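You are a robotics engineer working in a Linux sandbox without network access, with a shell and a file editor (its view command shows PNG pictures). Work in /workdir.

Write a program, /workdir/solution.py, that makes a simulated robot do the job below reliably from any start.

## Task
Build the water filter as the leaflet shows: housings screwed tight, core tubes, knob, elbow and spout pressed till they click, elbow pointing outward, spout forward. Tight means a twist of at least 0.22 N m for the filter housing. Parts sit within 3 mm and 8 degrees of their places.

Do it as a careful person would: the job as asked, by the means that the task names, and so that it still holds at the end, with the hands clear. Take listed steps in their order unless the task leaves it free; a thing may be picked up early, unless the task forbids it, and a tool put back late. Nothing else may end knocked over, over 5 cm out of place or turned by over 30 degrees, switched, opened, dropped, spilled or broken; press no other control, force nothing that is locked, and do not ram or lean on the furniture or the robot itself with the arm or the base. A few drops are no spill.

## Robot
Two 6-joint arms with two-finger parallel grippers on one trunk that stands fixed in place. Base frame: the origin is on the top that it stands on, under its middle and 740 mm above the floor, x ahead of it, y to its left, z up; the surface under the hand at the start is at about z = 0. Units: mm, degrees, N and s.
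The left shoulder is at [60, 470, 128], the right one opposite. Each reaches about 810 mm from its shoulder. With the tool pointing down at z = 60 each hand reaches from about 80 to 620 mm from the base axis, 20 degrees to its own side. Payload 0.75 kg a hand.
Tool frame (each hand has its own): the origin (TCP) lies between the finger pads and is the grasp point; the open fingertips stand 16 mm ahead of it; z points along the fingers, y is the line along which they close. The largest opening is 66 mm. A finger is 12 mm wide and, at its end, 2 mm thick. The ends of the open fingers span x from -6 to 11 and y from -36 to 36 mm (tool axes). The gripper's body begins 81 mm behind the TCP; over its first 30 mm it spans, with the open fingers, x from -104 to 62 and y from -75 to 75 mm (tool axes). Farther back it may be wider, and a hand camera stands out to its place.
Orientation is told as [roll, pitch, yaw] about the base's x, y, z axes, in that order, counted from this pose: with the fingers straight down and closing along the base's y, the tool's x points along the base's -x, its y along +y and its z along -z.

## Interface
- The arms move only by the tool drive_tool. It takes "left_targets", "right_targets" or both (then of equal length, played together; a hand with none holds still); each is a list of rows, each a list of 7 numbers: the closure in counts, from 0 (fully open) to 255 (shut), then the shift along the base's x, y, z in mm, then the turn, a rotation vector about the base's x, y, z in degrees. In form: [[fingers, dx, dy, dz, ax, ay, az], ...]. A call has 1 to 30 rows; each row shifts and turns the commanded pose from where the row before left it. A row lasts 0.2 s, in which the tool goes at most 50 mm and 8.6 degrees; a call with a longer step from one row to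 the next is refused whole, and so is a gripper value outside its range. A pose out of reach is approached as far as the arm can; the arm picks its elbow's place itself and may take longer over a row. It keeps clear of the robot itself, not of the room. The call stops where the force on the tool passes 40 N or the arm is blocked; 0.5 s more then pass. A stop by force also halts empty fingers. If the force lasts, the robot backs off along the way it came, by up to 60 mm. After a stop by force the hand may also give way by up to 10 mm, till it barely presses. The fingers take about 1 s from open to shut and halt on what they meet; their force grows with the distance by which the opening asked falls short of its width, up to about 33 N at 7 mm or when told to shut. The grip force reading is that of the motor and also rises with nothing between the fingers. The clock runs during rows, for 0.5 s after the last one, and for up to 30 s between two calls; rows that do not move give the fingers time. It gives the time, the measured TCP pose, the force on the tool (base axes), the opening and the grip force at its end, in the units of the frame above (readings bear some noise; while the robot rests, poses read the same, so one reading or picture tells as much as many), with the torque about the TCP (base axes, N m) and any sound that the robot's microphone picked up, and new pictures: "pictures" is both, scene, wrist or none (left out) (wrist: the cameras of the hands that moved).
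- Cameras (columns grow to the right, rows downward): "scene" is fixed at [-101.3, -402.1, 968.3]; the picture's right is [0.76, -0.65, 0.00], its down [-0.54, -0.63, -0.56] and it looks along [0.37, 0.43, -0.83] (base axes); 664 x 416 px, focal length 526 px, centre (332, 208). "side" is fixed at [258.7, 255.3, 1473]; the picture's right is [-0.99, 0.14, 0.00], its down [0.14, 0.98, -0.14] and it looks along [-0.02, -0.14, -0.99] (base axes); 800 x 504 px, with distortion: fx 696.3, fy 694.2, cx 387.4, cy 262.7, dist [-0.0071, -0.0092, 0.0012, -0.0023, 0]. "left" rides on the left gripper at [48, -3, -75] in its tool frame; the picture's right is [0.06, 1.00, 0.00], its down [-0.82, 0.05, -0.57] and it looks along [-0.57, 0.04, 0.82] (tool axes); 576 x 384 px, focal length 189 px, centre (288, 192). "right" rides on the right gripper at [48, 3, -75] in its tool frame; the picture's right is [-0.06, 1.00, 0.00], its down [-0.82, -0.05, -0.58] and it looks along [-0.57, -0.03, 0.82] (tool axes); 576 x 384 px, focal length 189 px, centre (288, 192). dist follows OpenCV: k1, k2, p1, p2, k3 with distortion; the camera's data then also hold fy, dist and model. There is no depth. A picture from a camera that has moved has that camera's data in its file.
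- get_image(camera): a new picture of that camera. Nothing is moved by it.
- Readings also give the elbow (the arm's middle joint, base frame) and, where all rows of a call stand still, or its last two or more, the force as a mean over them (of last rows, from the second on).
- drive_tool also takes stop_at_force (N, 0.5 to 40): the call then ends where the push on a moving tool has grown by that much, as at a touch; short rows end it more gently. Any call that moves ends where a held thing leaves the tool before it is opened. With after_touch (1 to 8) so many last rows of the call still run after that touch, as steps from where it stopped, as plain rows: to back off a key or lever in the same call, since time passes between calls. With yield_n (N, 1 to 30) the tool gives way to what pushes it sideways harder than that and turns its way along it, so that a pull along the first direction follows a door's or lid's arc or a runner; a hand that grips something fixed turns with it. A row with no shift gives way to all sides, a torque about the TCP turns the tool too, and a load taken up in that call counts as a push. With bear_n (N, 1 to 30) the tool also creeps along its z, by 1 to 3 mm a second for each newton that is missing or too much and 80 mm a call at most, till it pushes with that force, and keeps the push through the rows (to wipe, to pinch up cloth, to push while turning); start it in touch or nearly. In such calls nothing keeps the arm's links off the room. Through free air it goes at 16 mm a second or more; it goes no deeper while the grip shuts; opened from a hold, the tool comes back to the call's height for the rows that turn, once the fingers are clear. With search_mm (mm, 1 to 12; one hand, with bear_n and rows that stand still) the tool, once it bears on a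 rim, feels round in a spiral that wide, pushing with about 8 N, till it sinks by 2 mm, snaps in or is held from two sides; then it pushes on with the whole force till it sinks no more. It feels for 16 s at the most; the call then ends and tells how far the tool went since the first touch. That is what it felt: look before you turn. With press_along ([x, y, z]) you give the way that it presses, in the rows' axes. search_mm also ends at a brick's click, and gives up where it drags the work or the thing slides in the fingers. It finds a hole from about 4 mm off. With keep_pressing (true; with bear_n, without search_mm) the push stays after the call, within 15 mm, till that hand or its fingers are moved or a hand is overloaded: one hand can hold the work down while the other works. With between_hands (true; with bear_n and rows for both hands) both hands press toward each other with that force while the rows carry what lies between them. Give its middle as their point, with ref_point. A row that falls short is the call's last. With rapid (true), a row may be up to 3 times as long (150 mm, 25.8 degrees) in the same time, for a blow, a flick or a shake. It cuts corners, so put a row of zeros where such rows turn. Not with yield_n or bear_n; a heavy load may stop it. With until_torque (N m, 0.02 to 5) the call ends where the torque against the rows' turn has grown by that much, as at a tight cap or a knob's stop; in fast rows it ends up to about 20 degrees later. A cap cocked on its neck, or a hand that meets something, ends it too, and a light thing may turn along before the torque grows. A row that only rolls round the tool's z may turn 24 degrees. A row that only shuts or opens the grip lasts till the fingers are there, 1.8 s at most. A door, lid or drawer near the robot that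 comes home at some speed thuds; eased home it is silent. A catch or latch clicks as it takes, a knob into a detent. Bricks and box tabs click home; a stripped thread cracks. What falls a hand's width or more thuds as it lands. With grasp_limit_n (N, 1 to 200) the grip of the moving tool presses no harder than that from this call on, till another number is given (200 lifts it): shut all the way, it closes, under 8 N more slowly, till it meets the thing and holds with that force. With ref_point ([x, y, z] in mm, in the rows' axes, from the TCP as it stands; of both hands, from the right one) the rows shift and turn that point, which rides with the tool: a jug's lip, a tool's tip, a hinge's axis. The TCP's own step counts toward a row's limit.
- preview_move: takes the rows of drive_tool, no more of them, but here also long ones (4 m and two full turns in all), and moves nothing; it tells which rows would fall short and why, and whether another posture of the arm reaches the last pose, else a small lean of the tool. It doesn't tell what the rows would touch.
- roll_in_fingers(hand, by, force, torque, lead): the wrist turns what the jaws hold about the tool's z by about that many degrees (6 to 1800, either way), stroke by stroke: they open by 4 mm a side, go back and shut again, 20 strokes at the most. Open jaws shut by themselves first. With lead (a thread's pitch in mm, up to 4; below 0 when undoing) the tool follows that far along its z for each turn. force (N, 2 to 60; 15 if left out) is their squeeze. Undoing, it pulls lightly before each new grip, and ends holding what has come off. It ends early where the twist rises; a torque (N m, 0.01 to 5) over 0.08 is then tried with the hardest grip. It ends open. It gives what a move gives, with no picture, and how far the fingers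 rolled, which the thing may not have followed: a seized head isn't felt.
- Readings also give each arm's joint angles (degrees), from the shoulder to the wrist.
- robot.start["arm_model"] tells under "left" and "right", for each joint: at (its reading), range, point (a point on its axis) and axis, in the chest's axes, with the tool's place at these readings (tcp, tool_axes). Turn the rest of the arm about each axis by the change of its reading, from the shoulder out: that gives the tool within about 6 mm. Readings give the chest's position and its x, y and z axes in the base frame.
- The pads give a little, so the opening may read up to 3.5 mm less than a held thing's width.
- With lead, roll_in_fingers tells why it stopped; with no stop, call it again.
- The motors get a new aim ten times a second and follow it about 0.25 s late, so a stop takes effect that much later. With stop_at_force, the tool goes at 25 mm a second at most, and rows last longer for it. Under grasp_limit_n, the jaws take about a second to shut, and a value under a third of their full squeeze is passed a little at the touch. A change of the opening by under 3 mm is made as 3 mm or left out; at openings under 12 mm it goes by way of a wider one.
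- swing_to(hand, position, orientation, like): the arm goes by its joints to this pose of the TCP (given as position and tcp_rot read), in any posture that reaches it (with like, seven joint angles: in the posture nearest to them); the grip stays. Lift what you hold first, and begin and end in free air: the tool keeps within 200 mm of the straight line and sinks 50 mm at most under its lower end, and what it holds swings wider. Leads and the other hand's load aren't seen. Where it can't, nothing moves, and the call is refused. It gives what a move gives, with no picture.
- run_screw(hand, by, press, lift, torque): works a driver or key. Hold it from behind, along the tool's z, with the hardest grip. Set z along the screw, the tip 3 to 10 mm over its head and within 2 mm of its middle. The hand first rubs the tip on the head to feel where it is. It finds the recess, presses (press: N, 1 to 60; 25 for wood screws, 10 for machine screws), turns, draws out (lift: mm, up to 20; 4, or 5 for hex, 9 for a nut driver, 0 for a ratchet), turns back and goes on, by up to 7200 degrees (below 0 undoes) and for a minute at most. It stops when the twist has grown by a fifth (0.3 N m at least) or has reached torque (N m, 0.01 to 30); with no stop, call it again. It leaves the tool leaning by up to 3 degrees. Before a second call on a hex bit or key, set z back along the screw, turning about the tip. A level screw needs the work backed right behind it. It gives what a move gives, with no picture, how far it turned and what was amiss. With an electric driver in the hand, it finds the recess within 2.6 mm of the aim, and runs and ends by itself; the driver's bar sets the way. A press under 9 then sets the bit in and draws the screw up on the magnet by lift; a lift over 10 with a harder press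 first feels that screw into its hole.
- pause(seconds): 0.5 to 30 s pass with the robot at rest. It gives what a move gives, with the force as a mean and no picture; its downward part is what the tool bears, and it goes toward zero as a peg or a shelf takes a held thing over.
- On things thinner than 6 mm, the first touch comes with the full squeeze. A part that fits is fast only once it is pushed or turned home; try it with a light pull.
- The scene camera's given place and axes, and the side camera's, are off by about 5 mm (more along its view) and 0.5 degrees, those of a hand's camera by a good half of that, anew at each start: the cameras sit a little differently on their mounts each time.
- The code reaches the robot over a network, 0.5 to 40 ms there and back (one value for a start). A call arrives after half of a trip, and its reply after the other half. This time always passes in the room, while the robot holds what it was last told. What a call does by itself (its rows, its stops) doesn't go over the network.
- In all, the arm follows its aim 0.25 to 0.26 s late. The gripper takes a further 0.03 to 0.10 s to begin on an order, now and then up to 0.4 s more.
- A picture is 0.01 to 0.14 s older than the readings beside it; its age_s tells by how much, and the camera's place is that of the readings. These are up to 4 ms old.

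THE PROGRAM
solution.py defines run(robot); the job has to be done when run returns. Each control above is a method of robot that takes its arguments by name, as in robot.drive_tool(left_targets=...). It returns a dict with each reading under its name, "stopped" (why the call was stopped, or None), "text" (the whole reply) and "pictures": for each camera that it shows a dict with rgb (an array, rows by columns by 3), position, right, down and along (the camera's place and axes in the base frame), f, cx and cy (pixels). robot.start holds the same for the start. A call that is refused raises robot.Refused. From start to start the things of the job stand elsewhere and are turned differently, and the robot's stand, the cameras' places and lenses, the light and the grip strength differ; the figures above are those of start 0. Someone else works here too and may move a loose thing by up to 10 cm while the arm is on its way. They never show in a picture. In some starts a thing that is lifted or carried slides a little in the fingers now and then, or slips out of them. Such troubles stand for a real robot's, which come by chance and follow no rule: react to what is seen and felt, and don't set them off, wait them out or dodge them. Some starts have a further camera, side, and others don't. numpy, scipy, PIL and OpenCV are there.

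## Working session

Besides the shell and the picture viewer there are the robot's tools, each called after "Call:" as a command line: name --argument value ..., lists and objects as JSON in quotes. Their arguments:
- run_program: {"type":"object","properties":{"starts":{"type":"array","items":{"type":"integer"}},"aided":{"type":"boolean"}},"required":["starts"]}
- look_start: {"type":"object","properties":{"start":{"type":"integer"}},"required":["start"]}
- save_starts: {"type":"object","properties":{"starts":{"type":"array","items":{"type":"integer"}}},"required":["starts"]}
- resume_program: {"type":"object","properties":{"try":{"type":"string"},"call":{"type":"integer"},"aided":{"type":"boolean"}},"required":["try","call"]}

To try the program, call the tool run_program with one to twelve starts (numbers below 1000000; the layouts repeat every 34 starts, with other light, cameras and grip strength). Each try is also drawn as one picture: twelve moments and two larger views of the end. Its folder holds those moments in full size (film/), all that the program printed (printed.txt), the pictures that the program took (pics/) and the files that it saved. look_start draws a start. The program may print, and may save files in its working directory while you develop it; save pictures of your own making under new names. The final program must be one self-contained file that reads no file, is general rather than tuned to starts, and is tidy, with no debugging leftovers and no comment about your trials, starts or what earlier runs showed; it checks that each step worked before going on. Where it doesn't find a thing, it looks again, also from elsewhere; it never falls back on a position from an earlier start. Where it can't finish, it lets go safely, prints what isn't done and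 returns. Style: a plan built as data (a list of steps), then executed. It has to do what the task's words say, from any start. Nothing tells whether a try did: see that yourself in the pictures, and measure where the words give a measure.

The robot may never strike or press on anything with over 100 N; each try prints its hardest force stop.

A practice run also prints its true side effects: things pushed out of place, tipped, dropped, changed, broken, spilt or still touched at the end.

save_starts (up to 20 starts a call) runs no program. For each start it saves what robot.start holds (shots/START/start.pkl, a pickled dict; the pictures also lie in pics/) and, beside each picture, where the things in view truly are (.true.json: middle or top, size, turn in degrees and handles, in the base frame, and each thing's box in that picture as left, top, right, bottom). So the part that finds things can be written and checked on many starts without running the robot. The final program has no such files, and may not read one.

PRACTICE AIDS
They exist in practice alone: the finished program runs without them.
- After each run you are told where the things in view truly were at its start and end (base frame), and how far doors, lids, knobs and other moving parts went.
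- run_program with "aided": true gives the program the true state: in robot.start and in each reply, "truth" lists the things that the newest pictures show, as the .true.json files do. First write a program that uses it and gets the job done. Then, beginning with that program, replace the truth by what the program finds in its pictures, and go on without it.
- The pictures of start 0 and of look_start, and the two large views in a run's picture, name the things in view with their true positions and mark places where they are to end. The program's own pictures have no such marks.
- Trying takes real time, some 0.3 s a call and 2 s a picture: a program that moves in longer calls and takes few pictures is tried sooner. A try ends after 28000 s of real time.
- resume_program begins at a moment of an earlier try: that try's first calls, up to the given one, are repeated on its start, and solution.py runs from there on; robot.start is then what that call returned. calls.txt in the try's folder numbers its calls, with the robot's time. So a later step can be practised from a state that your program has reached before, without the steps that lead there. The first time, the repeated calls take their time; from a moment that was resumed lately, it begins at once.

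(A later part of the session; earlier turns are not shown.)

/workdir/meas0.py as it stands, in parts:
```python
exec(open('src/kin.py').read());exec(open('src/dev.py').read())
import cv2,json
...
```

```bash
cd /workdir; cat src/arm.py src/plan.py
```

```text
# ---------------------------------------------------------------- the arms

PAD_X, FINGERTIP, FULL_OPENING = 3.0, 16.0, 66.0
STIFFNESS = np.array([90.0, 165.0, 180.0, 22.0, 55.0, 12.0])
JITTER = np.array([0.08, 0.1, 0.1, 0.12, 0.12, 0.12])
LOWEST, HIGHEST = np.array([-170, -98, 24, -110, 12, -166]), np.array([170, 66, 170, 110, 121, 166])


class Interrupted(Exception):
    """The robot ended a move early."""


def hand_spheres(opening):
    """Spheres (x, y, z, radius) in the tool frame that cover the fingers and then the hand."""
    finger = []
    for z in (15.0, 10.0, 3.0, -6.0, -18.0, -33.0, -50.0, -68.0):
        back = min(FINGERTIP - z, 66) / 66
        radius = 1.0 + 4.0 * back
        for x in np.linspace(-0.5 - 21 * back, 7.4 + 12 * back, 3):
            finger += [(x, opening / 2 + y, z, radius) for y in (radius + 5 * back ** 2, 1 + 25 * back)]
    finger = np.array(finger)
    bar = [(x, y, -92, 23) for x in (-8, 8) for y in (-60, -40, -20, 0, 20, 40, 60)]
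    rest = [(54, 0, -83, 19), (-92, 0, -120, 36), (-55, 0, -125, 22), (0, 0, -130, 42), (0, 0, -165, 42), (0, 0, -200, 45)]
    return np.vstack([finger, finger * (1, -1, 1, 1), bar, rest])


def reading(reply, hand):
    return pose(Rotation.from_euler("xyz", reply[hand + "_tcp_rot"], degrees=True).as_matrix() @ TOOL_DOWN,
                reply[hand + "_position"])


class Arm:
    """Moves one soft arm to true poses: it allows for the joints' offsets, sag and friction, and learns the latter."""

    def __init__(self, robot, hand):
        self.robot, self.hand, self.reply = robot, hand, robot.start
        self.kin = Kinematics(robot.start, hand)
        self.side = np.sign(self.kin.shoulder[1])
        self.offset, self.learnt = np.zeros(6), {1: np.zeros(6), -1: np.zeros(6)}
        self.aim = reading(robot.start, hand)
        self.mount = inv(self.aim) @ camera_pose(robot.start["pictures"][hand])
        self.closure, self.heard = 0.0, ""
        self.part, self.carried = None, None

    @property
    def q(self):
        return self.kin.inverse(reading(self.reply, self.hand)) + self.offset

    @property
    def T(self):
        return self.kin.forward(self.q)

    @property
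    def width(self):
        return self.reply[self.hand + "_width"]

    def allows(self, q):
        return np.all((q - self.offset > LOWEST) & (q - self.offset < HIGHEST), axis=-1)

    def body(self):
        """The moving links, as they stand."""
        q = self.q
        T, points, _ = self.kin.chain(q)
        knee = self.kin.shoulder + turn(EZ, q[0]) @ turn(EY, q[1]) @ EZ * 300
        solids = [rod(points[0], knee, 25, BLACK), rod(knee, points[2], 42, BLACK), rod(points[2], points[3], 34, BLACK),
                  Tube(44, -235, -111, BLACK, 0, T), Box((-30, -80, -111), (64, 80, -50), BLACK, T),
                  Box((-125, -28, -150), (-30, 28, -88), BLACK, T), Box((-14, -50, -50), (18, 50, 18), BLACK, T)]
        return Body(self.hand + " arm", solids, np.eye(4))

    def lag(self, q, way):
        """How far each joint's command has to lead to move it that way (+1 or -1), or to hold it (0)."""
        lever = self.kin.upper * np.sin(np.radians(q[1] + self.kin.crank)) + self.kin.fore * np.sin(np.radians(q[1] + q[2]))
        up = np.array([0.11, 0.6 - 0.0018 * lever, 0.1, 0.21, 0.17, 0.18]) + self.learnt[1]
        down = np.array([-0.11, -0.45 - 0.0041 * lever, -0.75, -0.21, -0.3, -0.18]) + self.learnt[-1]
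        return (up + down) / 2 + way * (up - down) / 2

    def learn(self, way, before):
        """Correct the friction bands from where a free move came to rest."""
        q = self.q
        lag = self.kin.inverse(self.aim) + self.offset - q
        moved = way * (q - before) > 0.15
        beyond = np.maximum(lag - self.lag(q, 1), 0) + np.minimum(lag - self.lag(q, -1), 0)
        error = np.clip(np.where(moved, lag - self.lag(q, way), beyond), -1.5, 1.5)
        gain = np.where(np.abs(error) > 0.4, 0.7, 0.35)
        for edge in (1, -1):
            self.learnt[edge] += error * gain * np.where(np.where(moved, way, np.sign(beyond)) == edge, 1.0, 0.4)

    def note(self, reply):
        self.reply = reply
        self.heard += " " + str(reply.get("sound", "")) + " ".join(l for l in reply["text"].split("\n") if "click" in l)
        if "commanded pose is now the measured one" in reply["text"]:
            self.aim = reading(reply, self.hand)
        return reply

    def play(self, commands, picture=False, still=0, **options):
        """Send joint commands as rows, and then some rows that stand still."""
        rows, aim = [], self.aim
        for q in commands:
            T = self.kin.forward(q - self.offset)
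            step, aim = difference(T, aim), T
            count = int(max(np.linalg.norm(step[:3]) / 48, np.linalg.norm(step[3:]) / 8.4)) + 1
            rows += [[self.closure, *(step / count).tolist()]] * count
        rows += [[self.closure] + [0.0] * 6] * still
        for first in range(0, len(rows), 30):
            some = rows[first:first + 30]
            shown = "wrist" if picture and first + 30 >= len(rows) else "none"
            for row in some:
                self.aim = nudged(self.aim, np.array(row[1:]))
            reply = self.note(self.robot.drive_tool(**{self.hand + "_targets": some}, pictures=shown, **options))
            if reply["stopped"] or "out of reach" in reply["text"]:
                trace("interrupted", self.hand, reply["stopped"], reply["text"])  # dbg
                raise Interrupted(reply["stopped"] or "out of reach")

    def swing(self, T):
        """Go by the joints to a pose as it is read, which also makes the commanded pose known."""
        angles = Rotation.from_matrix(T[:3, :3] @ TOOL_DOWN).as_euler("xyz", degrees=True)
        self.aim = T
        self.note(self.robot.swing_to(hand=self.hand, position=T[:3, 3].tolist(), orientation=angles.tolist()))

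    def follow(self, path, picture=False, free=True, **options):
        """Pass through joint poses, taking up each joint's friction before it has to move or turn back."""
        commands, last, way, turned_at = [], self.q, np.zeros(6), self.q
        for index, q in enumerate(path):
            change = q - last
            ahead = path[min(index + 2, len(path) - 1)] - last
            new = np.where(np.abs(change) > 0.08, np.sign(change), np.where(np.abs(ahead) > 0.12, np.sign(ahead), way))
            if index == 0 or new[1] != way[1]:
                commands.append(last + self.lag(last, new))
            turned_at = np.where(new != way, last, turned_at)
            commands.append(q + self.lag(q, new))
            last, way = q, new
        self.play(commands, picture, still=int(picture), **options)
        if free:
            self.learn(way, turned_at)

    def line(self, goal, step=20.0):
        """Joint poses along the straight way to a tool pose."""
        T = self.T
        change = difference(goal, T)
        count = int(max(np.linalg.norm(change[:3]) / step, np.linalg.norm(change[3:]) / 7)) + 1
        return [self.kin.inverse(nudged(T, change * k / count)) for k in range(1, count + 1)]

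    def nudge(self, goal, point, tolerance, free=True):
        """One small step toward a tool pose, with the joints that bring a point of the tool there most surely."""
        q, T = self.q, self.T
        J = np.radians(self.kin.jacobian(q))
        J = np.vstack([J[:3] + np.cross(J[3:].T, T[:3, :3] @ point).T, np.degrees(J[3:])]) / tolerance[:, None]
        wanted, options = difference(goal, T, point) / tolerance, []
        for chosen in itertools.product((0, 1), repeat=6):
            A = J * chosen
            change = np.linalg.solve(A.T @ A + 0.05 * np.eye(6), A.T @ wanted)
            options.append((np.sum((A @ change - wanted) ** 2) + 0.6 * np.sum((A * JITTER) ** 2) + 1e3 * (not any(chosen)), change))
        change = min(options, key=lambda option: option[0])[1]
        way = np.sign(change) * (np.abs(change) > 1e-6)
        self.play([q + self.lag(q, way), q + change + self.lag(q, way)])
        if free:
            self.learn(way, q)

    def settle(self, goal, point=(0, 0, 0), across=0.6, height=1.5, lean=0.8, tries=5):
        """Nudge until a point of the tool is where the goal has it. Returns the distance that is left sideways."""
        tolerance = np.array([across, across, height, lean, lean, 2 * lean])
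        for attempt in range(tries + 1):
            error = difference(goal, self.T, point)
            trace("settle", attempt, error)  # dbg
            scaled = error / tolerance / (1 + 0.15 * attempt)
            if attempt == tries or max(np.hypot(*scaled[:2]), np.abs(scaled[2:]).max()) < 1:
                return np.hypot(*error[:2])
            self.nudge(goal, point, tolerance)

    def push(self, goal, force, point=(0, 0, 0), rows=4):
        """Lean toward a tool pose and beyond it, so that a point of the tool would press there with a force (N, base axes)."""
        start, q = self.q, self.kin.inverse(goal)
        torque = self.kin.jacobian(q).T @ np.r_[force, np.cross(goal[:3, :3] @ point, force)] / 1000
        change = q + np.degrees(torque / STIFFNESS) - start
        lead = self.lag(q, np.clip(change / 0.3, -1, 1))
        now = self.kin.inverse(self.aim) + self.offset - lead - start
        done = np.clip(now @ change / max(change @ change, 1e-6), 0, 1)
        self.play([start + lead + change * share for share in np.linspace(done, 1, rows + 1)], still=1)

    def relax(self):
        """Let the arm rest where it is, pressing on nothing."""
        self.play([self.q + self.lag(self.q, 0)])

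    def open_to(self, opening):
        """Set the opening for the rows to come."""
        self.closure = float(np.clip(255 * (1 - opening / FULL_OPENING), 0, 255))

    def fingers(self, opening, squeeze=200.0, picture=False):
        self.open_to(opening)
        self.play([], picture, still=2, grasp_limit_n=squeeze)


# ---------------------------------------------------------------- choosing grasps and ways

TURNS = np.array([spun(a) for a in range(0, 360, 15)])
FAR = 25.0


def robot_fixtures(arms):
    """The parts of the robot that stand on the table: its mast and the arms' feet."""
    mast = [Tube(50, 0, 36, GREY), Tube(42, 36, 110, BLACK), rod((0, 0, 90), (-180, 0, 640), 26, BLACK)]
    feet = [Tube(108, 0, 16, BLACK), Tube(60, 16, 160, BLACK), Box((-200, -48, 0), (0, 48, 58), BLACK)]
    return [Body("mast", mast, np.eye(4))] + [Body("foot", feet, at(*arm.kin.shoulder[:2])) for arm in arms]


def clearances(bodies, poses, spheres):
    """For each pose of a set of spheres, their least distance (up to FAR) from the table and from each body."""
    points = spheres[:, :3] @ poses[:, :3, :3].transpose(0, 2, 1) + poses[:, None, :3, 3]
    flat, radii = points.reshape(-1, 3), np.tile(spheres[:, 3], len(poses))
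    least = [np.minimum((points[..., 2] - spheres[:, 3]).min(1), FAR)]
    for body in bodies:
        away = flat - apply(body.T, body.centre)
        near = np.flatnonzero(np.einsum("ij,ij->i", away, away) < (body.reach + radii + FAR) ** 2)
        if len(near):
            gaps = np.full(len(flat), FAR)
            gaps[near] = np.minimum(body.gap(flat[near], FAR + radii[near]) - radii[near], FAR)
            least.append(gaps.reshape(len(poses), -1).min(1))
    return np.array(least).T


def self_clearance(arm, poses, q):
    """How far the hand stays from its own forearm and upper arm."""
    spheres = hand_spheres(FULL_OPENING)[-20:-3]
    points = spheres[:, :3] @ poses[:, :3, :3].transpose(0, 2, 1) + poses[:, None, :3, 3]
    yaw, lean = np.radians(q[:, 0]), np.radians(q[:, 1] + arm.kin.crank)
    elbow = arm.kin.shoulder + arm.kin.upper * np.c_[np.sin(lean) * np.cos(yaw), np.sin(lean) * np.sin(yaw), np.cos(lean)]
    wrist = poses[:, :3, 3] - poses[:, :3, 2] * arm.kin.hand
    least = np.full(len(poses), np.inf)
    for a, b in ((elbow, 0.2 * elbow + 0.8 * wrist), (arm.kin.shoulder + 0 * elbow, elbow)):
        along, to = (b - a)[:, None], points - a[:, None]
        share = np.clip(np.sum(to * along, -1) / np.sum(along * along, -1), 0, 1)
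        least = np.minimum(least, (np.linalg.norm(to - share[..., None] * along, axis=-1) - spheres[:, 3] - 30).min(1))
    return least


class Grasps:
    """All ways to hold a kind of part: tool poses in its frame, by class (grip and tilt) and by turn about its axis."""

    def __init__(self, kind):
        self.classes = [(grip, sign * tilt) for grip in kind.grips for tilt in grip.tilts for sign in (1, -1) if tilt or sign > 0]
        self.tools = np.array([TURNS @ hand_pose((0, 0, grip.height), 0, tilt) @ at(-PAD_X, 0, grip.depth - FINGERTIP)
                               for grip, tilt in self.classes])
        itself = Body(kind.name, kind.solids, at(0, 0, 1000))
        self.cost = np.array([grip.cost + np.where(clearances([itself], itself.T @ tools, hand_spheres(grip.width + 2)).min(1) > 0.4, 0, np.inf)
                              for (grip, _), tools in zip(self.classes, self.tools)])


def approach_opening(grip):
    return min(grip.width + 16, FULL_OPENING)


def release_opening(grip):
    return min(grip.width + 10, FULL_OPENING)


def pose_costs(arm, tools, opening, rise, bodies):
    """What it costs an arm to stand at each tool pose and that much above it; infinite where it can't."""
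    raised = at(0, 0, rise) @ tools
    q, above = arm.kin.inverse(tools), arm.kin.inverse(raised)
    tilt = np.degrees(np.arccos(np.clip(-tools[:, 2, 2], -1, 1)))
    good = np.flatnonzero(arm.allows(q) & arm.allows(above) & (tilt < 96) & (np.abs(tools[:, 2, 1]) < 0.13))
    cost = np.full(len(tools), np.inf)
    if len(good):
        q, above, tilt = q[good], above[good], tilt[good]
        gaps = clearances(bodies, tools[good], hand_spheres(opening))
        own = np.minimum(self_clearance(arm, tools[good], q), self_clearance(arm, raised[good], above))
        price = (tilt / 35) ** 2 + np.sum(2 * np.clip(1 - gaps[:, 1:] / 10, 0, 1) ** 2, axis=1)
        price += (np.maximum(45 - above[:, 2], 0) / 16) ** 2 + (np.maximum(30 - q[:, 4], 0) / 12) ** 2
        price += (q[:, 3] / 70) ** 2 + 0.3 * (q[:, 5] / 120) ** 2 + 2 * np.clip(1 - own / 20, 0, 1) ** 2
        cost[good] = np.where((gaps.min(1) > 0.8) & (own > 3), price, np.inf)
    return cost


def grasp_costs(arm, kind, T, opening, rise, bodies):
    """The cost of each of a kind's grasps, with the part at T."""
    grasps, costs = kind.grasps, np.full(kind.grasps.cost.shape, np.inf)
    for grip in kind.grips:
        rows = [k for k, (other, _) in enumerate(grasps.classes) if other is grip]
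        usable = np.isfinite(grasps.cost[rows])
        some = np.full(usable.shape, np.inf)
        some[usable] = pose_costs(arm, T @ grasps.tools[rows][usable], opening(grip), rise, bodies)
        costs[rows] = some
    return costs


def best_transfer(kind, take, leave, any_turn):
    """Cost, class and turn of the cheapest grasp that serves both for taking a part and for leaving it."""
    total = take + kind.grasps.cost + (leave.min(1, keepdims=True) if any_turn else leave)
    index = np.unravel_index(total.argmin(), total.shape)
    return total[index], index


def part_spheres(part):
    """Spheres that cover a part, in its own frame."""
    spheres = []
    for solid in part.solids:
        size = min(solid.radius, 9.0)
        for z in np.linspace(solid.z0, solid.z1, int((solid.z1 - solid.z0) / 14) + 2):
            ring = TURNS[::3, :3, 0] * (solid.radius - 0.5 * size) + z * EZ if solid.radius > 9 else [z * EZ]
            spheres += [(*p, 0.7 * size) for p in apply(solid.frame, ring)]
    return np.array(spheres)


def lifted(arm, q, level):
    """The joint pose with the tool raised to a level, and drawn in if the arm is too short for that."""
    T = arm.kin.forward(q)
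    T[2, 3] = max(T[2, 3], level)
    inward = -turn(EZ, q[0]) @ EX
    for shift in sorted(range(-200, 300, 10), key=abs):
        up = arm.kin.inverse(at(*(inward * shift)) @ T)
        if arm.allows(up):
            return up
    return q


def between(arm, a, b, step=38.0):
    """Joint poses from a to b, at most a row apart."""
    shares = np.linspace(0, 1, 9)
    poses = [arm.kin.forward(a + (b - a) * s) for s in shares]
    steps = np.array([difference(B, A) for A, B in zip(poses, poses[1:])])
    count = int(8 * max(np.linalg.norm(steps[:, :3], axis=1).max() / step, np.linalg.norm(steps[:, 3:], axis=1).max() / 7.6)) + 1
    return [a + (b - a) * k / count for k in range(1, count + 1)]


def route(arm, goal, bodies, margin=20.0):
    """A way to a tool pose: up as far as is needed, across, and down."""
    start, end = arm.q, arm.kin.inverse(goal)
    spheres = hand_spheres(max(arm.width, FULL_OPENING * (1 - arm.closure / 255)))
    if arm.part:
        held = part_spheres(arm.part)
        spheres = np.vstack([spheres, np.c_[apply(arm.carried, held[:, :3]), held[:, 3]]])
    options = []
    for level in np.arange(min(arm.T[2, 3], goal[2, 3]), 420, 20):
        a, b = lifted(arm, start, level), lifted(arm, end, level)
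        across = np.array([a] + between(arm, a, b, 18))
        poses = np.array([arm.kin.forward(q) for q in across])
        gap = min(clearances(bodies, poses, spheres).min(), self_clearance(arm, poses, across).min() + margin)
        options.append((min(gap, margin) - 1e-3 * level, a, b))
        if gap >= margin:
            break
    gap, a, b = max(options, key=lambda option: option[0])
    trace("route", round(gap, 1), len(options))  # dbg
    legs = [(start, a, 30), (a, b, 38), (b, end, 25)]
    return [q for p, r, step in legs if np.abs(p - r).max() > 1e-6 for q in between(arm, p, r, step)] or [end]
```

```bash
cd /workdir; cat src/dev.py src/dv.py base0.py cal0.py cal1.py fing2.py meas1.py truth.py mont.py
```

```text
import pickle, time
class Rec:
    """records all calls"""
    def __init__(s,robot):
        s.robot=robot; s.start=robot.start; s.Refused=robot.Refused; s.log=[('start',{},s.strip(robot.start),time.time())]
    def strip(s,r):
        r=dict(r)
        if r.get('pictures'): r['pictures']={c:{k:v for k,v in p.items() if k!='rgb'} for c,p in r['pictures'].items()}
        return r
    def __getattr__(s,n):
        f=getattr(s.robot,n)
        def g(**k):
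            r=f(**k); s.log.append((n,k,s.strip(r),time.time())); return r
        return g
    def save(s): pickle.dump(s.log,open('log.pkl','wb'))
def readT(r,h): return pose(Rotation.from_euler('xyz',r[h+'_tcp_rot'],degrees=True).as_matrix()@TOOL_DOWN,r[h+'_position'])
def tool(p,az=0,tilt=0,spin=0): return pose(turn(EZ,az)@turn(EY,-tilt)@TOOL_DOWN@turn(EZ,spin),p)
class A:
    def __init__(s,robot):
        s.r=robot; s.last=robot.start
        s.K={h:Kinematics(robot.start,h) for h in HANDS}
        s.T={h:readT(s.last,h) for h in HANDS}
        s.g={'left':0,'right':0}; s.cmds=[]
    def az(s,h,p):
        d=np.array(p)-s.K[h].shoulder; return np.degrees(np.arctan2(d[1],d[0]))
    def go(s,h,T,pic=None,hold=0,step=35,**k):
        q=s.K[h].inverse(T)
        if q is None or np.any(q<s.K[h].limits[:,0]+2) or np.any(q>s.K[h].limits[:,1]-2) or q[2]<18:
            print('unreachable',h,T[:3,3],q); return None
        d=T[:3,3]-s.T[h][:3,3]; w=np.degrees(rotvec(T[:3,:3]@s.T[h][:3,:3].T))
        n=int(max(1,np.ceil(np.linalg.norm(d)/step),np.ceil(np.linalg.norm(w)/8)))
        rows=[[s.g[h],*(d/n),*(w/n)]]*n+[[s.g[h],0,0,0,0,0,0]]*hold
        rows=[[float(x) for x in r] for r in rows]
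        a={h+'_targets':rows}
        if pic:a['pictures']=pic
        s.last=s.r.drive_tool(**a,**k); s.T[h]=T.copy()
        s.r.log[-1][1]['cmd']=(h,T.copy())
        if s.last['stopped'] or 'reach' in s.last['text']: print('!!',s.last['text'])
        return s.last
import json,glob,sys,os
from mont import mont
np.set_printoptions(precision=2,suppress=True,linewidth=200)
def loadpic(f):
    d=json.load(open(f[:-4]+'.json')); d['rgb']=cv2.imread(f)[:,:,::-1]; return d
def draw(view,bodies,k=2,gain=150,crop=None,others=(),match=False):
    im=np.clip(cv2.resize(view.image[:,:,::-1],None,fx=k,fy=k,interpolation=cv2.INTER_CUBIC)*gain,0,255).astype('uint8')
    for b in bodies:
        e=Edges(view,b,[o for o in list(bodies)+list(others) if o is not b])
        uv=view.project(apply(b.T,e.points))
        e.match(b.T,1.5); ok=(e.weight>0.2)&(np.abs(e.misses(b.T))<1) if len(e) else []
        for p,o in zip(uv,ok):
            cv2.circle(im,(int((p[0]+.5)*k*8-4),int((p[1]+.5)*k*8-4)),5,(0,255,0) if o else (0,0,255),-1,cv2.LINE_AA,3)
    if crop: im=im[int(max(0,crop[1])*k):int(crop[3]*k),int(max(0,crop[0])*k):int(crop[2]*k)].copy()
    return im
def render(view,bodies):
    h,w=view.usable.shape; U,V=np.meshgrid(np.arange(w),np.arange(h))
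    d,c,who=cast(bodies,view.eye,view.rays(np.c_[U.ravel(),V.ravel()].astype(float)))
    return c.reshape(h,w,3),who.reshape(h,w)
def remap_points(e,S0,S1):
    P=e.points.copy()
    for i in np.unique(e.owner):
        m=e.owner==i;a,b=S0[i],S1[i];p=apply(a.back,P[m])
        if isinstance(a,Box): p=b.low+(p-a.low)/(a.high-a.low)*(b.high-b.low)
        else:
            r=np.hypot(p[:,0],p[:,1]);outer=abs(r-a.radius)<1e-3
            p[:,:2]*=np.where(outer,b.radius,b.bore)[:,None]/r[:,None]
            p[:,2]=b.z0+(p[:,2]-a.z0)/(a.z1-a.z0)*(b.z1-b.z0)
        P[m]=apply(b.frame,p)
    return P
def geofit(make,G,free,obs,prior6,widths=(5,4,3,3,2,2,1.5,1.5),gs=3,others=lambda i:[]):
    """obs: list of [view, T]; refines G and the T's"""
    G=dict(G)
    for w in widths:
        S0=make(G);E=[Edges(v,Body('x',S0,T),others(i)) for i,(v,T) in enumerate(obs)]
        for e,(v,T) in zip(E,obs): e.match(T,w)
        n=len(free);N=sum(len(e) for e in E);J=np.zeros((N,n+6*len(obs)));r=np.zeros(N);o=0
        Sd=[make({**G,k:G[k]+.01}) for k in free];c=Body('x',S0).centre
        for i,(e,(v,T)) in enumerate(zip(E,obs)):
            s=slice(o,o+len(e));o+=len(e);r[s]=e.misses(T);P0=e.points
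            for k in range(n):
                e.points=remap_points(e,S0,Sd[k]);J[s,k]=(e.misses(T)-r[s])/.01;e.points=P0
            for k in range(6): J[s,n+6*i+k]=(e.misses(nudged(T,np.eye(6)[k]*.01,c))-r[s])/.01
        W=np.concatenate([e.weight for e in E]);x=np.zeros(J.shape[1]);K=np.diag(1/np.r_[[gs]*n,list(prior6)*len(obs)]**2.)
        for _ in range(5):
            rr=r+J@x;ww=W/(1+(rr/(.6*w))**2)**2;H=(J.T*ww)@J+K;x-=np.linalg.solve(H,J.T@(ww*rr)+K@x)
        for k,d in zip(free,x): G[k]+=d
        for i,ob in enumerate(obs): ob[1]=nudged(ob[1],x[n+6*i:n+6*i+6],c)
    sd=np.sqrt(np.diag(np.linalg.inv(H)))[:n]*.5
    print('rms',np.sqrt(np.sum(ww*rr**2)/ww.sum()).round(2),' '.join(f'{k}={G[k]:.2f}({s:.2f})' for k,s in zip(free,sd)))
    return G
import copy,cv2
for f in('kin','dev','shapes','view','dv'): exec(open(f'src/{f}.py').read())
CHROME=np.array([1.01,1.02,1.03])
WHITE,GREY,DARK=(1.35,1.3,1.25),(.8,.8,.85),(.3,.3,.3)
G0=dict(h=22,hb=38,hs=38,rb=22.5,rbi=19.5,rs=11,rsi=5.5,xs=85,ys=17,xp=142,yp=17,rp=13,rpi=8.8,hp=58,lw=32,lh=11,ly=-40,lx=85,bx=165,by=62.5,px=142,py=-40,pr=3,ph=34)
def base(g):
    g=type('G',(),g);S=[Box((-g.bx,-g.by,0),(g.bx,g.by,g.h),WHITE)]
    for i in(-1,0,1):
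        S+=[Tube(g.rb,g.h,g.hb,WHITE,g.rbi,at(i*g.xs,g.ys),inside=(.55,.55,.55)),Tube(g.rs,g.h,g.hs,GREY,g.rsi,at(i*g.xs,g.ys),side=(.45,.45,.45)),Tube(g.rbi,g.h,g.h+.2,(.35,.35,.35),0,at(i*g.xs,g.ys),edges=False)]
    for i in(-1,1): S+=[Tube(g.rp,g.h,g.hp,GREY,g.rpi,at(i*g.xp,g.yp))]
    S+=[Box((-g.lw,g.ly-g.lh,g.h),(g.lw,g.ly+g.lh,g.h+.1),(.3,.3,.32)),Box((g.lx-g.lw,g.ly-g.lh,g.h),(g.lx+g.lw,g.ly+g.lh,g.h+.1),(.3,.85,.45))]
    return S
def shift_search(view,body,others,R=30,step=2):
    e=Edges(view,body,others,4)
    uv=view.project(apply(body.T,e.points))
    best=(-1,)
    for roll in (-6,-3,0,3,6):
        S=np.array([(a,b) for a in np.arange(-R,R+1,step) for b in np.arange(-R,R+1,step)])
        Ts=[view.T@pose(rot([-b/view.f,a/view.f,np.radians(roll)]))@inv(view.T)@body.T for a,b in S]
        s=e.support(Ts)
        if s.max()>best[0]: best=(s.max(),Ts[s.argmax()])
    return best
if __name__=='__main__':
    B=Body('base',base(G0),pose(turn(EZ,-90),(172,112,0)))
    ims=[];V=[]
    for n in '002_left 003_left 005_left 006_left 007_left 008_left 010_left 011_left 012_left 014_left 028_right 030_right 032_right 034_right 035_right'.split():
        p=loadpic(f'runs/005_start24/pics/{n}.png')
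        v=View(p,white=(105,110,110) if 'left' in n else (95,115,122))
        v.usable[cv2.dilate(((v.image.mean(2)<.3)&(np.arange(384)[:,None]>145)).astype('uint8'),np.ones((5,5)))>0]=0
        s,T=shift_search(v,B,[])
        T,a,m=fit([v],B.moved(T),[],[20,20,20,8,8,8],widths=(6,5,4,3,2.5,2,1.5,1.5))
        C=B.T@inv(T)@v.T; print(n,round(s,2),int(a),m,C[:3,3]-v.T[:3,3],np.degrees(rotvec(C[:3,:3]@v.T[:3,:3].T)))
        v.T=C;V.append(v)
        ims.append(draw(v,[B],1.3,crop=(60,0,516,240)))
    pickle.dump(V,open('V0.pkl','wb'))
    mont(ims,gain=1)
exec(open('base1.py').read().split("obs=[[")[0])
G,_=pickle.load(open('V1.pkl','rb'))
def base(g):
    g=type('G',(),g);S=[Box((-g.bx,-g.by,g.foot),(g.bx,g.by,g.h),WHITE)]
    for i in(-1,0,1):
        S+=[Tube(g.rb,g.h,g.hb,WHITE,g.rbi,at(i*g.xs,g.ys),inside=(.5,.5,.5),side=(1.8,1.75,1.7)),Tube(g.rs,g.h,g.hs,GREY,g.rsi,at(i*g.xs,g.ys),side=(.45,.45,.45)),Tube(g.rbi,g.h,g.h+.2,(.25,.25,.25),0,at(i*g.xs,g.ys),edges=False)]
    for i in(-1,1): S+=[Tube(g.rp,g.h,g.hp,GREY,g.rpi,at(i*g.xp,g.yp)),Tube(g.rpi,g.h,g.h+.2,(.2,.2,.2),0,at(i*g.xp,g.yp),edges=False)]
    S+=[Box((-g.lw,g.ly-g.lh,g.h),(g.lw,g.ly+g.lh,g.h+.1),(.3,.3,.32)),Box((g.lx-g.lw,g.ly-g.lh,g.h),(g.lx+g.lw,g.ly+g.lh,g.h+.1),(.3,.85,.45))]
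    return S
G.update(xs=85,bx=163.6)
def tablewhite(pics):
    C=[]
    for p in pics:
        v=View(p);X,Y=np.meshgrid(np.arange(60,480,12.),np.arange(-400,250,12.));uv=v.project(np.c_[X.ravel(),Y.ravel(),0*X.ravel()])
        c=v.colours(uv[v.sees(uv)&(uv[:,1]<145)]);C.append(c)
    c=np.vstack(C);c=c[(c.min(1)>.6*c.max(1))&(c.mean(1)>40)]
    return np.percentile(c,45,axis=0)
if __name__=='__main__':
  out={}
  for s in(0,9,24,26):
    d=f'runs/006_start{s}';L=pickle.load(open(d+'/log.pkl','rb'))
    t=[t for t in L[0][2]['truth'] if t['name']=='filter base'][0]
    B=Body('base',base(G),pose(turn(EZ,t['yaw']),(*t['centre'][:2],0)))
    for h in HANDS:
        F=sorted(glob.glob(f'{d}/pics/*_{h}.png'))[1:];P=[loadpic(f) for f in F];w=tablewhite(P)
        R=[(k,r) for n,k,r,_ in L[1:] if h in (r.get('pictures') or {})];assert len(R)==len(F)
        K=Kinematics(L[0][2],h);rows=[];corr=np.eye(4)
        for p,(k,r) in zip(P,R):
            v=View(p,white=w);C0=v.T.copy();v.T=C0@corr
            v.usable[cv2.dilate(((v.image.mean(2)<.3)&(np.arange(384)[:,None]>140)).astype('uint8'),np.ones((5,5)))>0]=0
            sc,T=shift_search(v,B,[],30,3)
            T,a,m=fit([v],B.moved(T),[],[20,20,20,8,8,8],widths=(6,5,4,3,2.5,2,1.5,1.5))
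            v.T=B.T@inv(T)@v.T
            if a>.7*m and m>200: corr=inv(C0)@v.T
            rows.append(dict(v=v,C0=C0,a=a,m=m,r=r,cmd=k['cmd'][1]))
        print(s,h,w,[int(100*x['a']/max(x['m'],1)) for x in rows])
        obs=[[x['v'],B.T] for x in rows if x['a']>.7*x['m'] and x['m']>200]
        geofit(base,G,'hb hs rb rbi rs rsi ys xp yp rp rpi lw lh ly lx by bx hp'.split(),obs,[5,5,5,2,2,2],widths=(2,1.5,1.5))
        for x in rows: x['C']=x.pop('v').T
        out[s,h]=(K,rows)
  pickle.dump(out,open('cal0.pkl','wb'))
exec(open('base0.py').read().split("if __name__")[0])
from scipy.optimize import least_squares
D=pickle.load(open('cal0.pkl','rb'))
def gravity(K,q):
    T,P,A=K.chain(q)
    m=[(0.8,(P[1]+P[2])/2,2),(0.45,P[2]+(P[3]-P[2])*.4,3),(0.4,P[2]+(P[3]-P[2])*.85,4),(0.15,P[3]+T[:3,2]*40,5),(0.5,T[:3,3]-T[:3,2]*110-T[:3,0]*15,6)]
    return np.array([sum(np.cross(p-P[j],[0,0,-9.81*w])@A[j] for w,p,l in m if l>j) for j in range(6)])/1000
for (s,h),(K,rows) in D.items():
    M=np.mean([inv(readT(x['r'],h))@x['C0'] for x in rows],axis=0);M[:3,:3]=Rotation.from_matrix(M[:3,:3]).as_matrix()
    Q=np.array([K.inverse(readT(x['r'],h)) for x in rows]);dirs=np.sign(np.diff(Q,axis=0,prepend=Q[:1]))
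    ok=[i for i,x in enumerate(rows) if x['a']>.72*x['m'] and x['m']>300 and i]
    g=np.array([gravity(K,q) for q in Q]);C=[x['C'] for x in rows]
    print('=====',s,h,len(ok),M[:3,3])
    for name,mask in (('off',[1,0,0,0]),('off+g',[1,1,0,0]),('off+g+sg',[1,1,1,0]),('all',[1,1,1,1])):
        def res(x,raw=False):
            W=nudged(np.eye(4),np.r_[x[24:27],0,0,x[27]],(280,0,0));Mx=nudged(M,x[28:34]);out=[]
            for i in ok:
                q=Q[i]+x[:6]+mask[1]*x[6:12]*g[i]+mask[2]*x[12:18]*np.tanh(g[i]/.02)+mask[3]*x[18:24]*dirs[i]
                A=K.forward(q)@Mx;Bb=W@C[i]
                out.append(np.r_[A[:3,3]-Bb[:3,3],np.degrees(rotvec(A[:3,:3]@Bb[:3,:3].T))])
            out=np.array(out)
            if raw: return out
            return np.r_[(out/[1,1,1,.3,.3,.3]).ravel(),x/np.r_[[4]*6,[2]*6,[1]*12,1,1,1,.3,3,3,3,.3,.3,.3]]
        x=least_squares(res,np.zeros(34),loss='soft_l1').x
        print(name,'rms',res(x,True).std(0))
        if name in('all','off'): print('   off',x[:6],'g',x[6:12],'sg',x[12:18],'\n   dir',x[18:24],'W',x[24:28],'M',x[28:])
exec(open('base0.py').read().split("if __name__")[0])
from scipy.optimize import least_squares
from scipy.sparse import lil_matrix
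D=pickle.load(open('cal0.pkl','rb'))
V0=np.array([[27,22,-48],[8.4,0,15.3],[-1.4,0,15.6],[-14.2,0,-56]],float)
def pts(V,w):
    P=[];Tn=[]
    for sg in(1,-1):
        U=(V+[0,w/2,0])*[1,sg,1]
        for a,b,t in((0,1,np.linspace(.15,.93,16)),(1,2,np.linspace(.25,.75,4)),(2,3,np.linspace(.06,.9,16))):
            P.append(U[a]+t[:,None]*(U[b]-U[a]));Tn.append(np.tile(sg*unit(U[b]-U[a]),(len(t),1)))
    return np.vstack(P),np.vstack(Tn)
def match(v,M,V,w,width):
    v.T=M;P,Tn=pts(V,w);uv=v.project(P);t=v.project(P+.2*Tn)-uv;n=np.c_[-t[:,1],t[:,0]]/np.linalg.norm(t,axis=1,keepdims=True)
    S=np.arange(-width,width+.1,.5)[:,None,None];g=v.colours(uv+(S+1)*n).mean(-1)-v.colours(uv+(S-1)*n).mean(-1)
    inner=v.colours(uv+(S-2)*n).mean(-1)
    g=g*(inner<.45*v.colours(uv+(S+2)*n).mean(-1))
    k=g[1:-1].argmax(0)+1;i=np.arange(len(k));a,b,c=g[k-1,i],g[k,i],g[k+1,i]
    s=S[k,0,0]+.25*np.clip((a-c)/np.minimum(a-2*b+c,-1e-6),-1,1)
    return uv+s[:,None]*n,n,(b>15)*1.
groups=[]
for (s,h),(K,rows) in D.items():
    M=np.mean([inv(readT(x['r'],h))@x['C0'] for x in rows],axis=0);M[:3,:3]=Rotation.from_matrix(M[:3,:3]).as_matrix()
    F=sorted(glob.glob(f'runs/006_start{s}/pics/*_{h}.png'))[1:]
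    groups.append((M,[(View(loadpic(f)),x['r'][h+'_width']) for f,x in list(zip(F,rows))[:12] if x['r'][h+'_width']>15],(s,h)))
for s in range(34):
    d=pickle.load(open(f'shots/{s}/start.pkl','rb'))
    for h in HANDS: groups.append((inv(readT(d,h))@camera_pose(d['pictures'][h]),[(View(d['pictures'][h]),66.)],(s,h)))
x=np.zeros(12+6*len(groups));pr=np.r_[[5]*12,[3,3,3,.3,.3,.3]*len(groups)];pr[4]=pr[7]=1;pr[2]=pr[11]=.1
for width in(16,10,5,3,2):
    Mt=[[match(v,nudged(M,x[12+6*i:18+6*i]),V0+x[:12].reshape(4,3),w,width) for v,w in vs] for i,(M,vs,_) in enumerate(groups)]
    def rg(x,i):
        M,vs,_=groups[i];o=[]
        for (v,w),(f,n,wt) in zip(vs,Mt[i]):
            v.T=nudged(M,x[12+6*i:18+6*i]);o.append(wt*np.sum((v.project(pts(V0+x[:12].reshape(4,3),w)[0])-f)*n,1)/np.sqrt(len(vs)))
        return np.concatenate(o)
    for it in range(3):
        H=np.diag(1/pr**2);g=H@x;al=[]
        for i in range(len(groups)):
            r=rg(x,i);idx=np.r_[:12,12+6*i:18+6*i];J=np.array([(rg(x+np.eye(len(x))[k]*1e-3,i)-r)/1e-3 for k in idx]).T
            w=2/(1+(r/(.3*width))**2)**2;H[np.ix_(idx,idx)]+=(J.T*w)@J;g[idx]+=J.T@(w*r);al.append(r[r!=0])
        x-=np.linalg.solve(H,g)
    print(width,np.median(abs(np.concatenate(al[8:]))),(V0+x[:12].reshape(4,3)).round(2).tolist())
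X=x[12:].reshape(-1,6)
for i in range(8): print(groups[i][2],X[i])
for k in(0,1): print(X[8+k::2].mean(0),X[8+k::2].std(0),np.mean([g[0][:3,3] for g in groups[8+k::2]],0),np.std([g[0][:3,3] for g in groups[8+k::2]],0))
print([X[8+2*s+k] for s in (0,9,24,26) for k in (0,1)])
exec(open('cal0.py').read().split("if __name__")[0])
D=pickle.load(open('cal0.pkl','rb'))
CAL={'left':([-1.88,0.44,-0.42,6.86,1.68,-0.3],[-0.95,6.23,0.23,0.21],[0.05,2.41,-0.03,0.1,-0.04,-0.02],[89.95,94.12,92.98]),'right':([-1.38,-0.42,-0.11,3.37,0.42,-2.66],[0.12,2.6,0.03,-0.35],[0.29,-1.75,3.65,-0.02,-0.19,0.],[78.12,92.09,96.62])}
VS={}
for run in('005','006','007'):
  d=f'runs/{run}_start24';L=pickle.load(open(d+'/log.pkl','rb'))
  for h in HANDS:
    K,rows=D[24,h];M=np.mean([inv(readT(x['r'],h))@x['C0'] for x in rows],axis=0);M[:3,:3]=Rotation.from_matrix(M[:3,:3]).as_matrix()
    off,W,dm,w=map(np.array,CAL[h]);M=nudged(M,dm);W=nudged(np.eye(4),np.r_[W[:3],0,0,W[3]],(280,0,0))
    F=sorted(glob.glob(f'{d}/pics/*_{h}.png'))[1:];R=[r for n,k,r,_ in L[1:] if h in (r.get('pictures') or {})]
    for f,r in zip(F,R):
        if r[h+'_width']<60: continue
        v=View(loadpic(f),inv(W)@K.forward(K.inverse(readT(r,h))+off)@M,w)
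        C=v.T;v.T=M
        for sg in(1,-1):
            U=(np.array([[21.1,29.8,-48],[8.3,0.5,16.8],[-1.4,0,15.3],[-27.2,7.1,-56]])+[0,33,0])*[1,sg,1];p=v.project(U)
            far=288+sg*400;poly=np.vstack([[far,p[0,1]-sg*0-25],p,[p[3,0],500],[far,500]])
            cv2.fillPoly(v.usable,[poly.astype('int32')],0);cv2.polylines(v.usable,[poly.astype('int32')],True,0,5)
        v.T=C;VS[run+'_'+os.path.basename(f)[:-4]]=v
pickle.dump(VS,open('VS.pkl','wb'))
def near(p,n=8,maxd=330):
    o=[]
    for k,v in VS.items():
        l=apply(inv(v.T),p);uv=v.project(np.array(p))
        if l[2]>20 and v.sees(uv+np.array([[0,0],[12,0],[-12,0],[0,12],[0,-12]])).all() and np.linalg.norm(l)<maxd: o.append((l[2],k))
    return [k for _,k in sorted(o)[:n]]
if __name__=='__main__':
  ims=[];lab=[]
  for name,p in(('elbow',(285,566,15)),('knob',(480,-170,7)),('spout',(385,152,15)),('hous',(296,-161,28))):
    for k in near(p,6,400):
        v=VS[k];uv=v.project(np.array(p,float));z=apply(inv(v.T),p)[2];r=188/z*(35 if name in('elbow','knob','spout') else 75)
        Mx=np.array([[130/r,0,130-uv[0]*130/r],[0,130/r,130-uv[1]*130/r]])
        ims.append(np.clip(cv2.warpAffine(v.image[:,:,::-1],Mx,(260,260),flags=cv2.INTER_CUBIC)*140,0,255).astype('uint8'));lab.append(k)
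  mont(ims,cols=6,gain=1,labels=lab)
import json,glob,sys,pickle
def things(s):
    out={}
    for f in sorted(glob.glob(f'shots/{s}/pics/*.true.json')):
        d=json.load(open(f))
        for t in d['things']:
            k=(t['name'],tuple(t['centre']))
            out.setdefault(k,t)
    return sorted(out.values(),key=lambda t:(t['name'],t['centre']))
if __name__=='__main__':
    for s in sys.argv[1:]:
        d=pickle.load(open(f'shots/{s}/start.pkl','rb'))
        P=d['pictures'];print('==',s,list(P),d['left_position'],d['right_position'],P['scene']['position'],P['scene']['f'])
        for t in things(s):
            print('  ',{k:v for k,v in t.items() if k!='box'})
import sys,cv2,numpy as np,glob
def mont(files,out='v/a.png',cols=3,scale=1.0,gain=1.3,crop=None,labels=None):
    ims=[]
    for i,f in enumerate(files):
        im=cv2.imread(f) if isinstance(f,str) else f
        if crop: im=im[crop[1]:crop[3],crop[0]:crop[2]]
        im=np.clip(im*float(gain),0,255).astype('uint8')
        if scale!=1: im=cv2.resize(im,None,fx=scale,fy=scale,interpolation=cv2.INTER_CUBIC if scale>1 else cv2.INTER_AREA)
        lab=labels[i] if labels else (f.split('/')[-1][:-4] if isinstance(f,str) else '')
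        cv2.putText(im,lab,(3,14),0,0.45,(0,255,255),1)
        ims.append(im)
    h=max(i.shape[0] for i in ims);w=max(i.shape[1] for i in ims)
    ims=[cv2.copyMakeBorder(i,0,h-i.shape[0],0,w-i.shape[1],0) for i in ims]
    while len(ims)%cols: ims.append(ims[0]*0)
    cv2.imwrite(out,np.vstack([np.hstack(ims[i:i+cols]) for i in range(0,len(ims),cols)]))
```

View /workdir/start0/pics/000_scene.png

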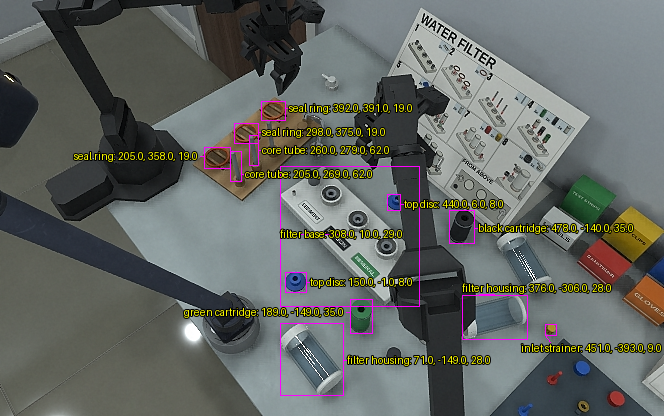

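View /workdir/start0/pics/000_side.png

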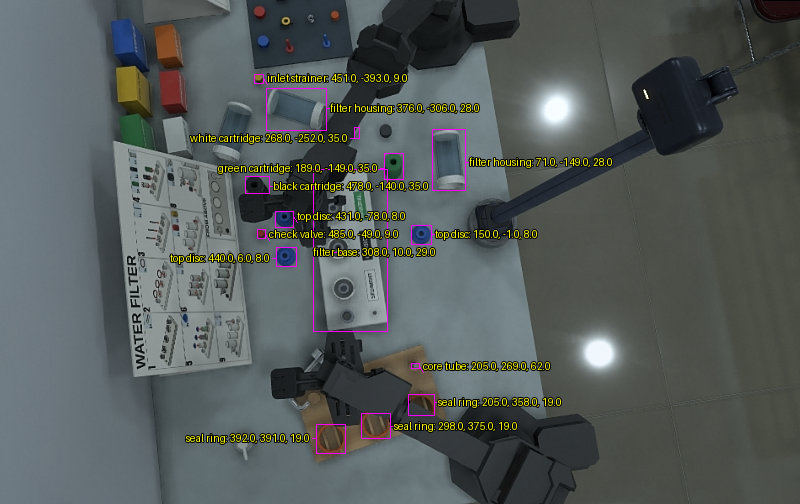

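```bash
cd /workdir; mkdir -p old/scratch; mv m[0-9]*.py an?.py e?.py fing[01].py meas0.py old/scratch/; cp src/dev.py src/dev0.py; sed -i "s/for f in('kin','dev',/for f in('kin','dev0',/" base0.py
cat > build.py <<'E'
"""python build.py [extra modules] : dev build;  python build.py final : tidy build"""
import sys,os,re
CORE=[m for m in 'head kin shapes parts view arm plan sight find job'.split() if os.path.exists(f'src/{m}.py')]
def source(extra=(),final=False):
    mods=CORE+([] if final else ['dev'])+list(extra)
    txt=''.join(open(m if m.endswith('.py') else f'src/{m}.py').read() for m in mods)
    if final: txt=''.join(l for l in txt.splitlines(True) if not l.rstrip().endswith('# dbg'))
    return txt
if __name__=='__main__':
    final=sys.argv[1:]==['final']
    txt=source([] if final else sys.argv[1:],final); compile(txt,'solution.py','exec')
    open('solution.py','w').write(txt); print(len(txt.splitlines()),'lines')
E
cat > src/dev.py <<'E'


import pickle, time, traceback
np.set_printoptions(precision=2, suppress=True, linewidth=220)
_T = {'lines': [], 'n': 0, 't0': time.time(), 'echo': False, 'cpu': time.process_time()}
def trace(*a):
    s = f"[{_T['n']}] " + ' '.join(f'{x:.2f}' if isinstance(x, (float, np.floating)) else str(x) for x in a)
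    _T['lines'].append(s)
    if _T['echo']: print(s)
class Rec:
    def __init__(s, robot):
        s.robot = robot; s.start = robot.start; s.Refused = robot.Refused; s.log = [('start', {}, s.strip(robot.start), time.time())]
    def strip(s, r):
        r = dict(r)
        if r.get('pictures'): r['pictures'] = {c: {k: v for k, v in p.items() if k != 'rgb'} for c, p in r['pictures'].items()}
        return r
    def __getattr__(s, n):
        f = getattr(s.robot, n)
        def g(**k):
            _T['n'] += 1
            try: r = f(**k)
            except s.Refused as e:
                s.log.append((n, k, {'refused': str(e)}, time.time())); raise
            s.log.append((n, k, s.strip(r), time.time())); return r
        return g
    def save(s):
        pickle.dump(s.log, open('log.pkl', 'wb')); open('trace.txt', 'w').write('\n'.join(_T['lines']) + '\n')
_plain_run = globals().get('run')
def main(robot): _plain_run(robot)
def run(robot):
    rec = Rec(robot)
    try: main(rec)
    except Exception: print(traceback.format_exc()[-900:]); trace(traceback.format_exc())
    finally:
        print('calls', _T['n'], 'real', int(time.time() - _T['t0']), 'cpu', int(time.process_time() - _T['cpu'])); rec.save()
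E
cat > lab.py <<'E'
"""offline: exec(open('lab.py').read())"""
import build,sys,os,json,glob
exec(compile(build.source(),'built','exec'))
open('built','w').write(build.source())
exec(open('src/dv.py').read())
from truth import things
def shot(s): return pickle.load(open(f'shots/{s}/start.pkl','rb'))
def rundir(r):
    if isinstance(r,int): r=f'{r:03d}'
    g=sorted(glob.glob(f'runs/{r}*')); return g[0]
class Done(BaseException): pass
class Replay:
    class Refused(Exception): pass
    def __init__(s,d,upto=10**9):
        s.d=d;s.L=pickle.load(open(d+'/log.pkl','rb'));s.i=0;s.upto=upto;s.files={}
        F={}
        for f in sorted(glob.glob(d+'/pics/*.png'),key=lambda f:int(os.path.basename(f).split('_')[0])): F.setdefault(os.path.basename(f)[:-4].split('_')[1],[]).append(f)
        for i,(n,k,r,t) in enumerate(s.L):
            for c in (r.get('pictures') or {}): s.files[i,c]=F[c].pop(0)
        s.start=s.get(0)
    def get(s,i):
        r=dict(s.L[i][2])
        if r.get('pictures'): r['pictures']={c:{**p,'rgb':cv2.imread(s.files[i,c])[:,:,::-1]} for c,p in r['pictures'].items()}
        return r
    def __getattr__(s,n):
        def g(**k):
            s.i+=1;_T['n']=s.i
            if s.i>=len(s.L) or s.i>s.upto: raise Done()
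            if s.L[s.i][0]!=n: print('DIVERGED',s.i,n,s.L[s.i][0]); raise Done()
            if 'refused' in s.L[s.i][2]: raise s.Refused(s.L[s.i][2]['refused'])
            return s.get(s.i)
        return g
def rgb8(im,gain=150): return np.clip(np.nan_to_num(im[:,:,::-1])*gain,0,255).astype('uint8')
E
python - <<'E'
import re
s=open('src/kin.py').read()
i=s.index('# ------')
open('src/head.py','w').write('"""Builds the water filter with two arms, guided by the hand cameras."""\n'+s[:i].rstrip()+'\n')
open('src/kin.py','w').write('\n'+s[i:])
E
ls runs/006_start24 runs/006_start24/pics | head -30; sed -n 1,12p runs/006_start24/calls.txt | cut -c1-200; python - <<'E'
import pickle
L=pickle.load(open('/workdir/runs/006_start24/log.pkl','rb'))
for n,k,r,t in L[1:8]: print(n,{a:b for a,b in k.items() if a not in('cmd',) and 'targets' not in a},list(r.get('pictures') or []))
print(list(L[5][2]));print(L[5][2]['text']);print(L[0][2]['truth'][:2])
E
```

```text
runs/006_start24:
calls.txt
film
film.png
log.pkl
pics
printed.txt
solution.py

runs/006_start24/pics:
000_left.json
000_left.png
000_right.json
000_right.png
000_scene.json
000_scene.png
000_side.json
000_side.png
003_scene.json
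003_scene.png
004_side.json
004_side.png
006_left.json
006_left.png
007_left.json
007_left.png
009_left.json
009_left.png
010_left.json
010_left.png
1 1.1 s drive_tool
2 2.2 s drive_tool
3 2.2 s get_image
4 2.2 s get_image
5 4.2 s drive_tool
6 5.9 s drive_tool
7 9.6 s drive_tool
8 12.3 s drive_tool
9 14.4 s drive_tool
10 17.3 s drive_tool
11 20.8 s drive_tool
12 22.8 s drive_tool
drive_tool {} []
drive_tool {} []
get_image {'camera': 'scene'} ['scene']
get_image {'camera': 'side'} ['side']
drive_tool {} []
drive_tool {'pictures': 'wrist'} ['left']
drive_tool {'pictures': 'wrist'} ['left']
['stopped', 'text', 't', 'left_position', 'left_tcp_rot', 'left_contact_force', 'left_wrist_torque', 'left_width', 'left_gripper_force', 'left_joint angles', 'left_elbow', 'right_position', 'right_tcp_rot', 'right_contact_force', 'right_wrist_torque', 'right_width', 'right_gripper_force', 'right_joint angles', 'right_elbow', "left joints allow a turn about the tool's z of", 'chest position', 'chest axes', 'truth', 'pictures']
t: 4.2
left_position: [297.1, 254.9, 229.7]
left_tcp_rot: [0.0, 0.1, -39.4]
left_contact_force: [-7.7, 7.5, -5.3]
left_wrist_torque: [0.3, 0.18, 0.02]
left_width: 66.0
left_gripper_force: 0.0
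left_joint angles: [42.2, -7.4, 0.0, 98.1, 0.0, 89.4, 2.8]
left_elbow: [75.0, 455.9, 432.9]
right_position: [303.4, -469.5, 229.8]
right_tcp_rot: [-0.1, 0.3, -0.1]
right_contact_force: [11.8, -0.1, 2.2]
right_wrist_torque: [0.01, -0.4, -0.03]
right_width: 66.0
right_gripper_force: 0.1
right_joint angles: [0.2, -21.7, 0.0, 111.6, -0.1, 90.5, 0.3]
right_elbow: [4.0, -469.8, 429.0]
left joints allow a turn about the tool's z of: [170.0, -170.0]
chest position: [0.1, 0.1, 128.1]
chest axes: [[1.0, 0.0, 0.0], [0.0, 1.0, 0.0], [0.0, 0.0, 1.0]]
[{'name': 'filter base', 'centre': [172.0, 112.0, 29.0], 'size': [330.0, 125.0, 58.0], 'yaw': -90.0, 'tilt': 0, 'foot_top_z': [0.0, 58.0]}, {'name': 'seal ring', 'centre': [227.0, 446.0, 19.0], 'size': [58.0, 58.0, 5.0], 'yaw': -90.0, 'tilt': 0, 'foot_top_z': [16.0, 21.0]}]
```

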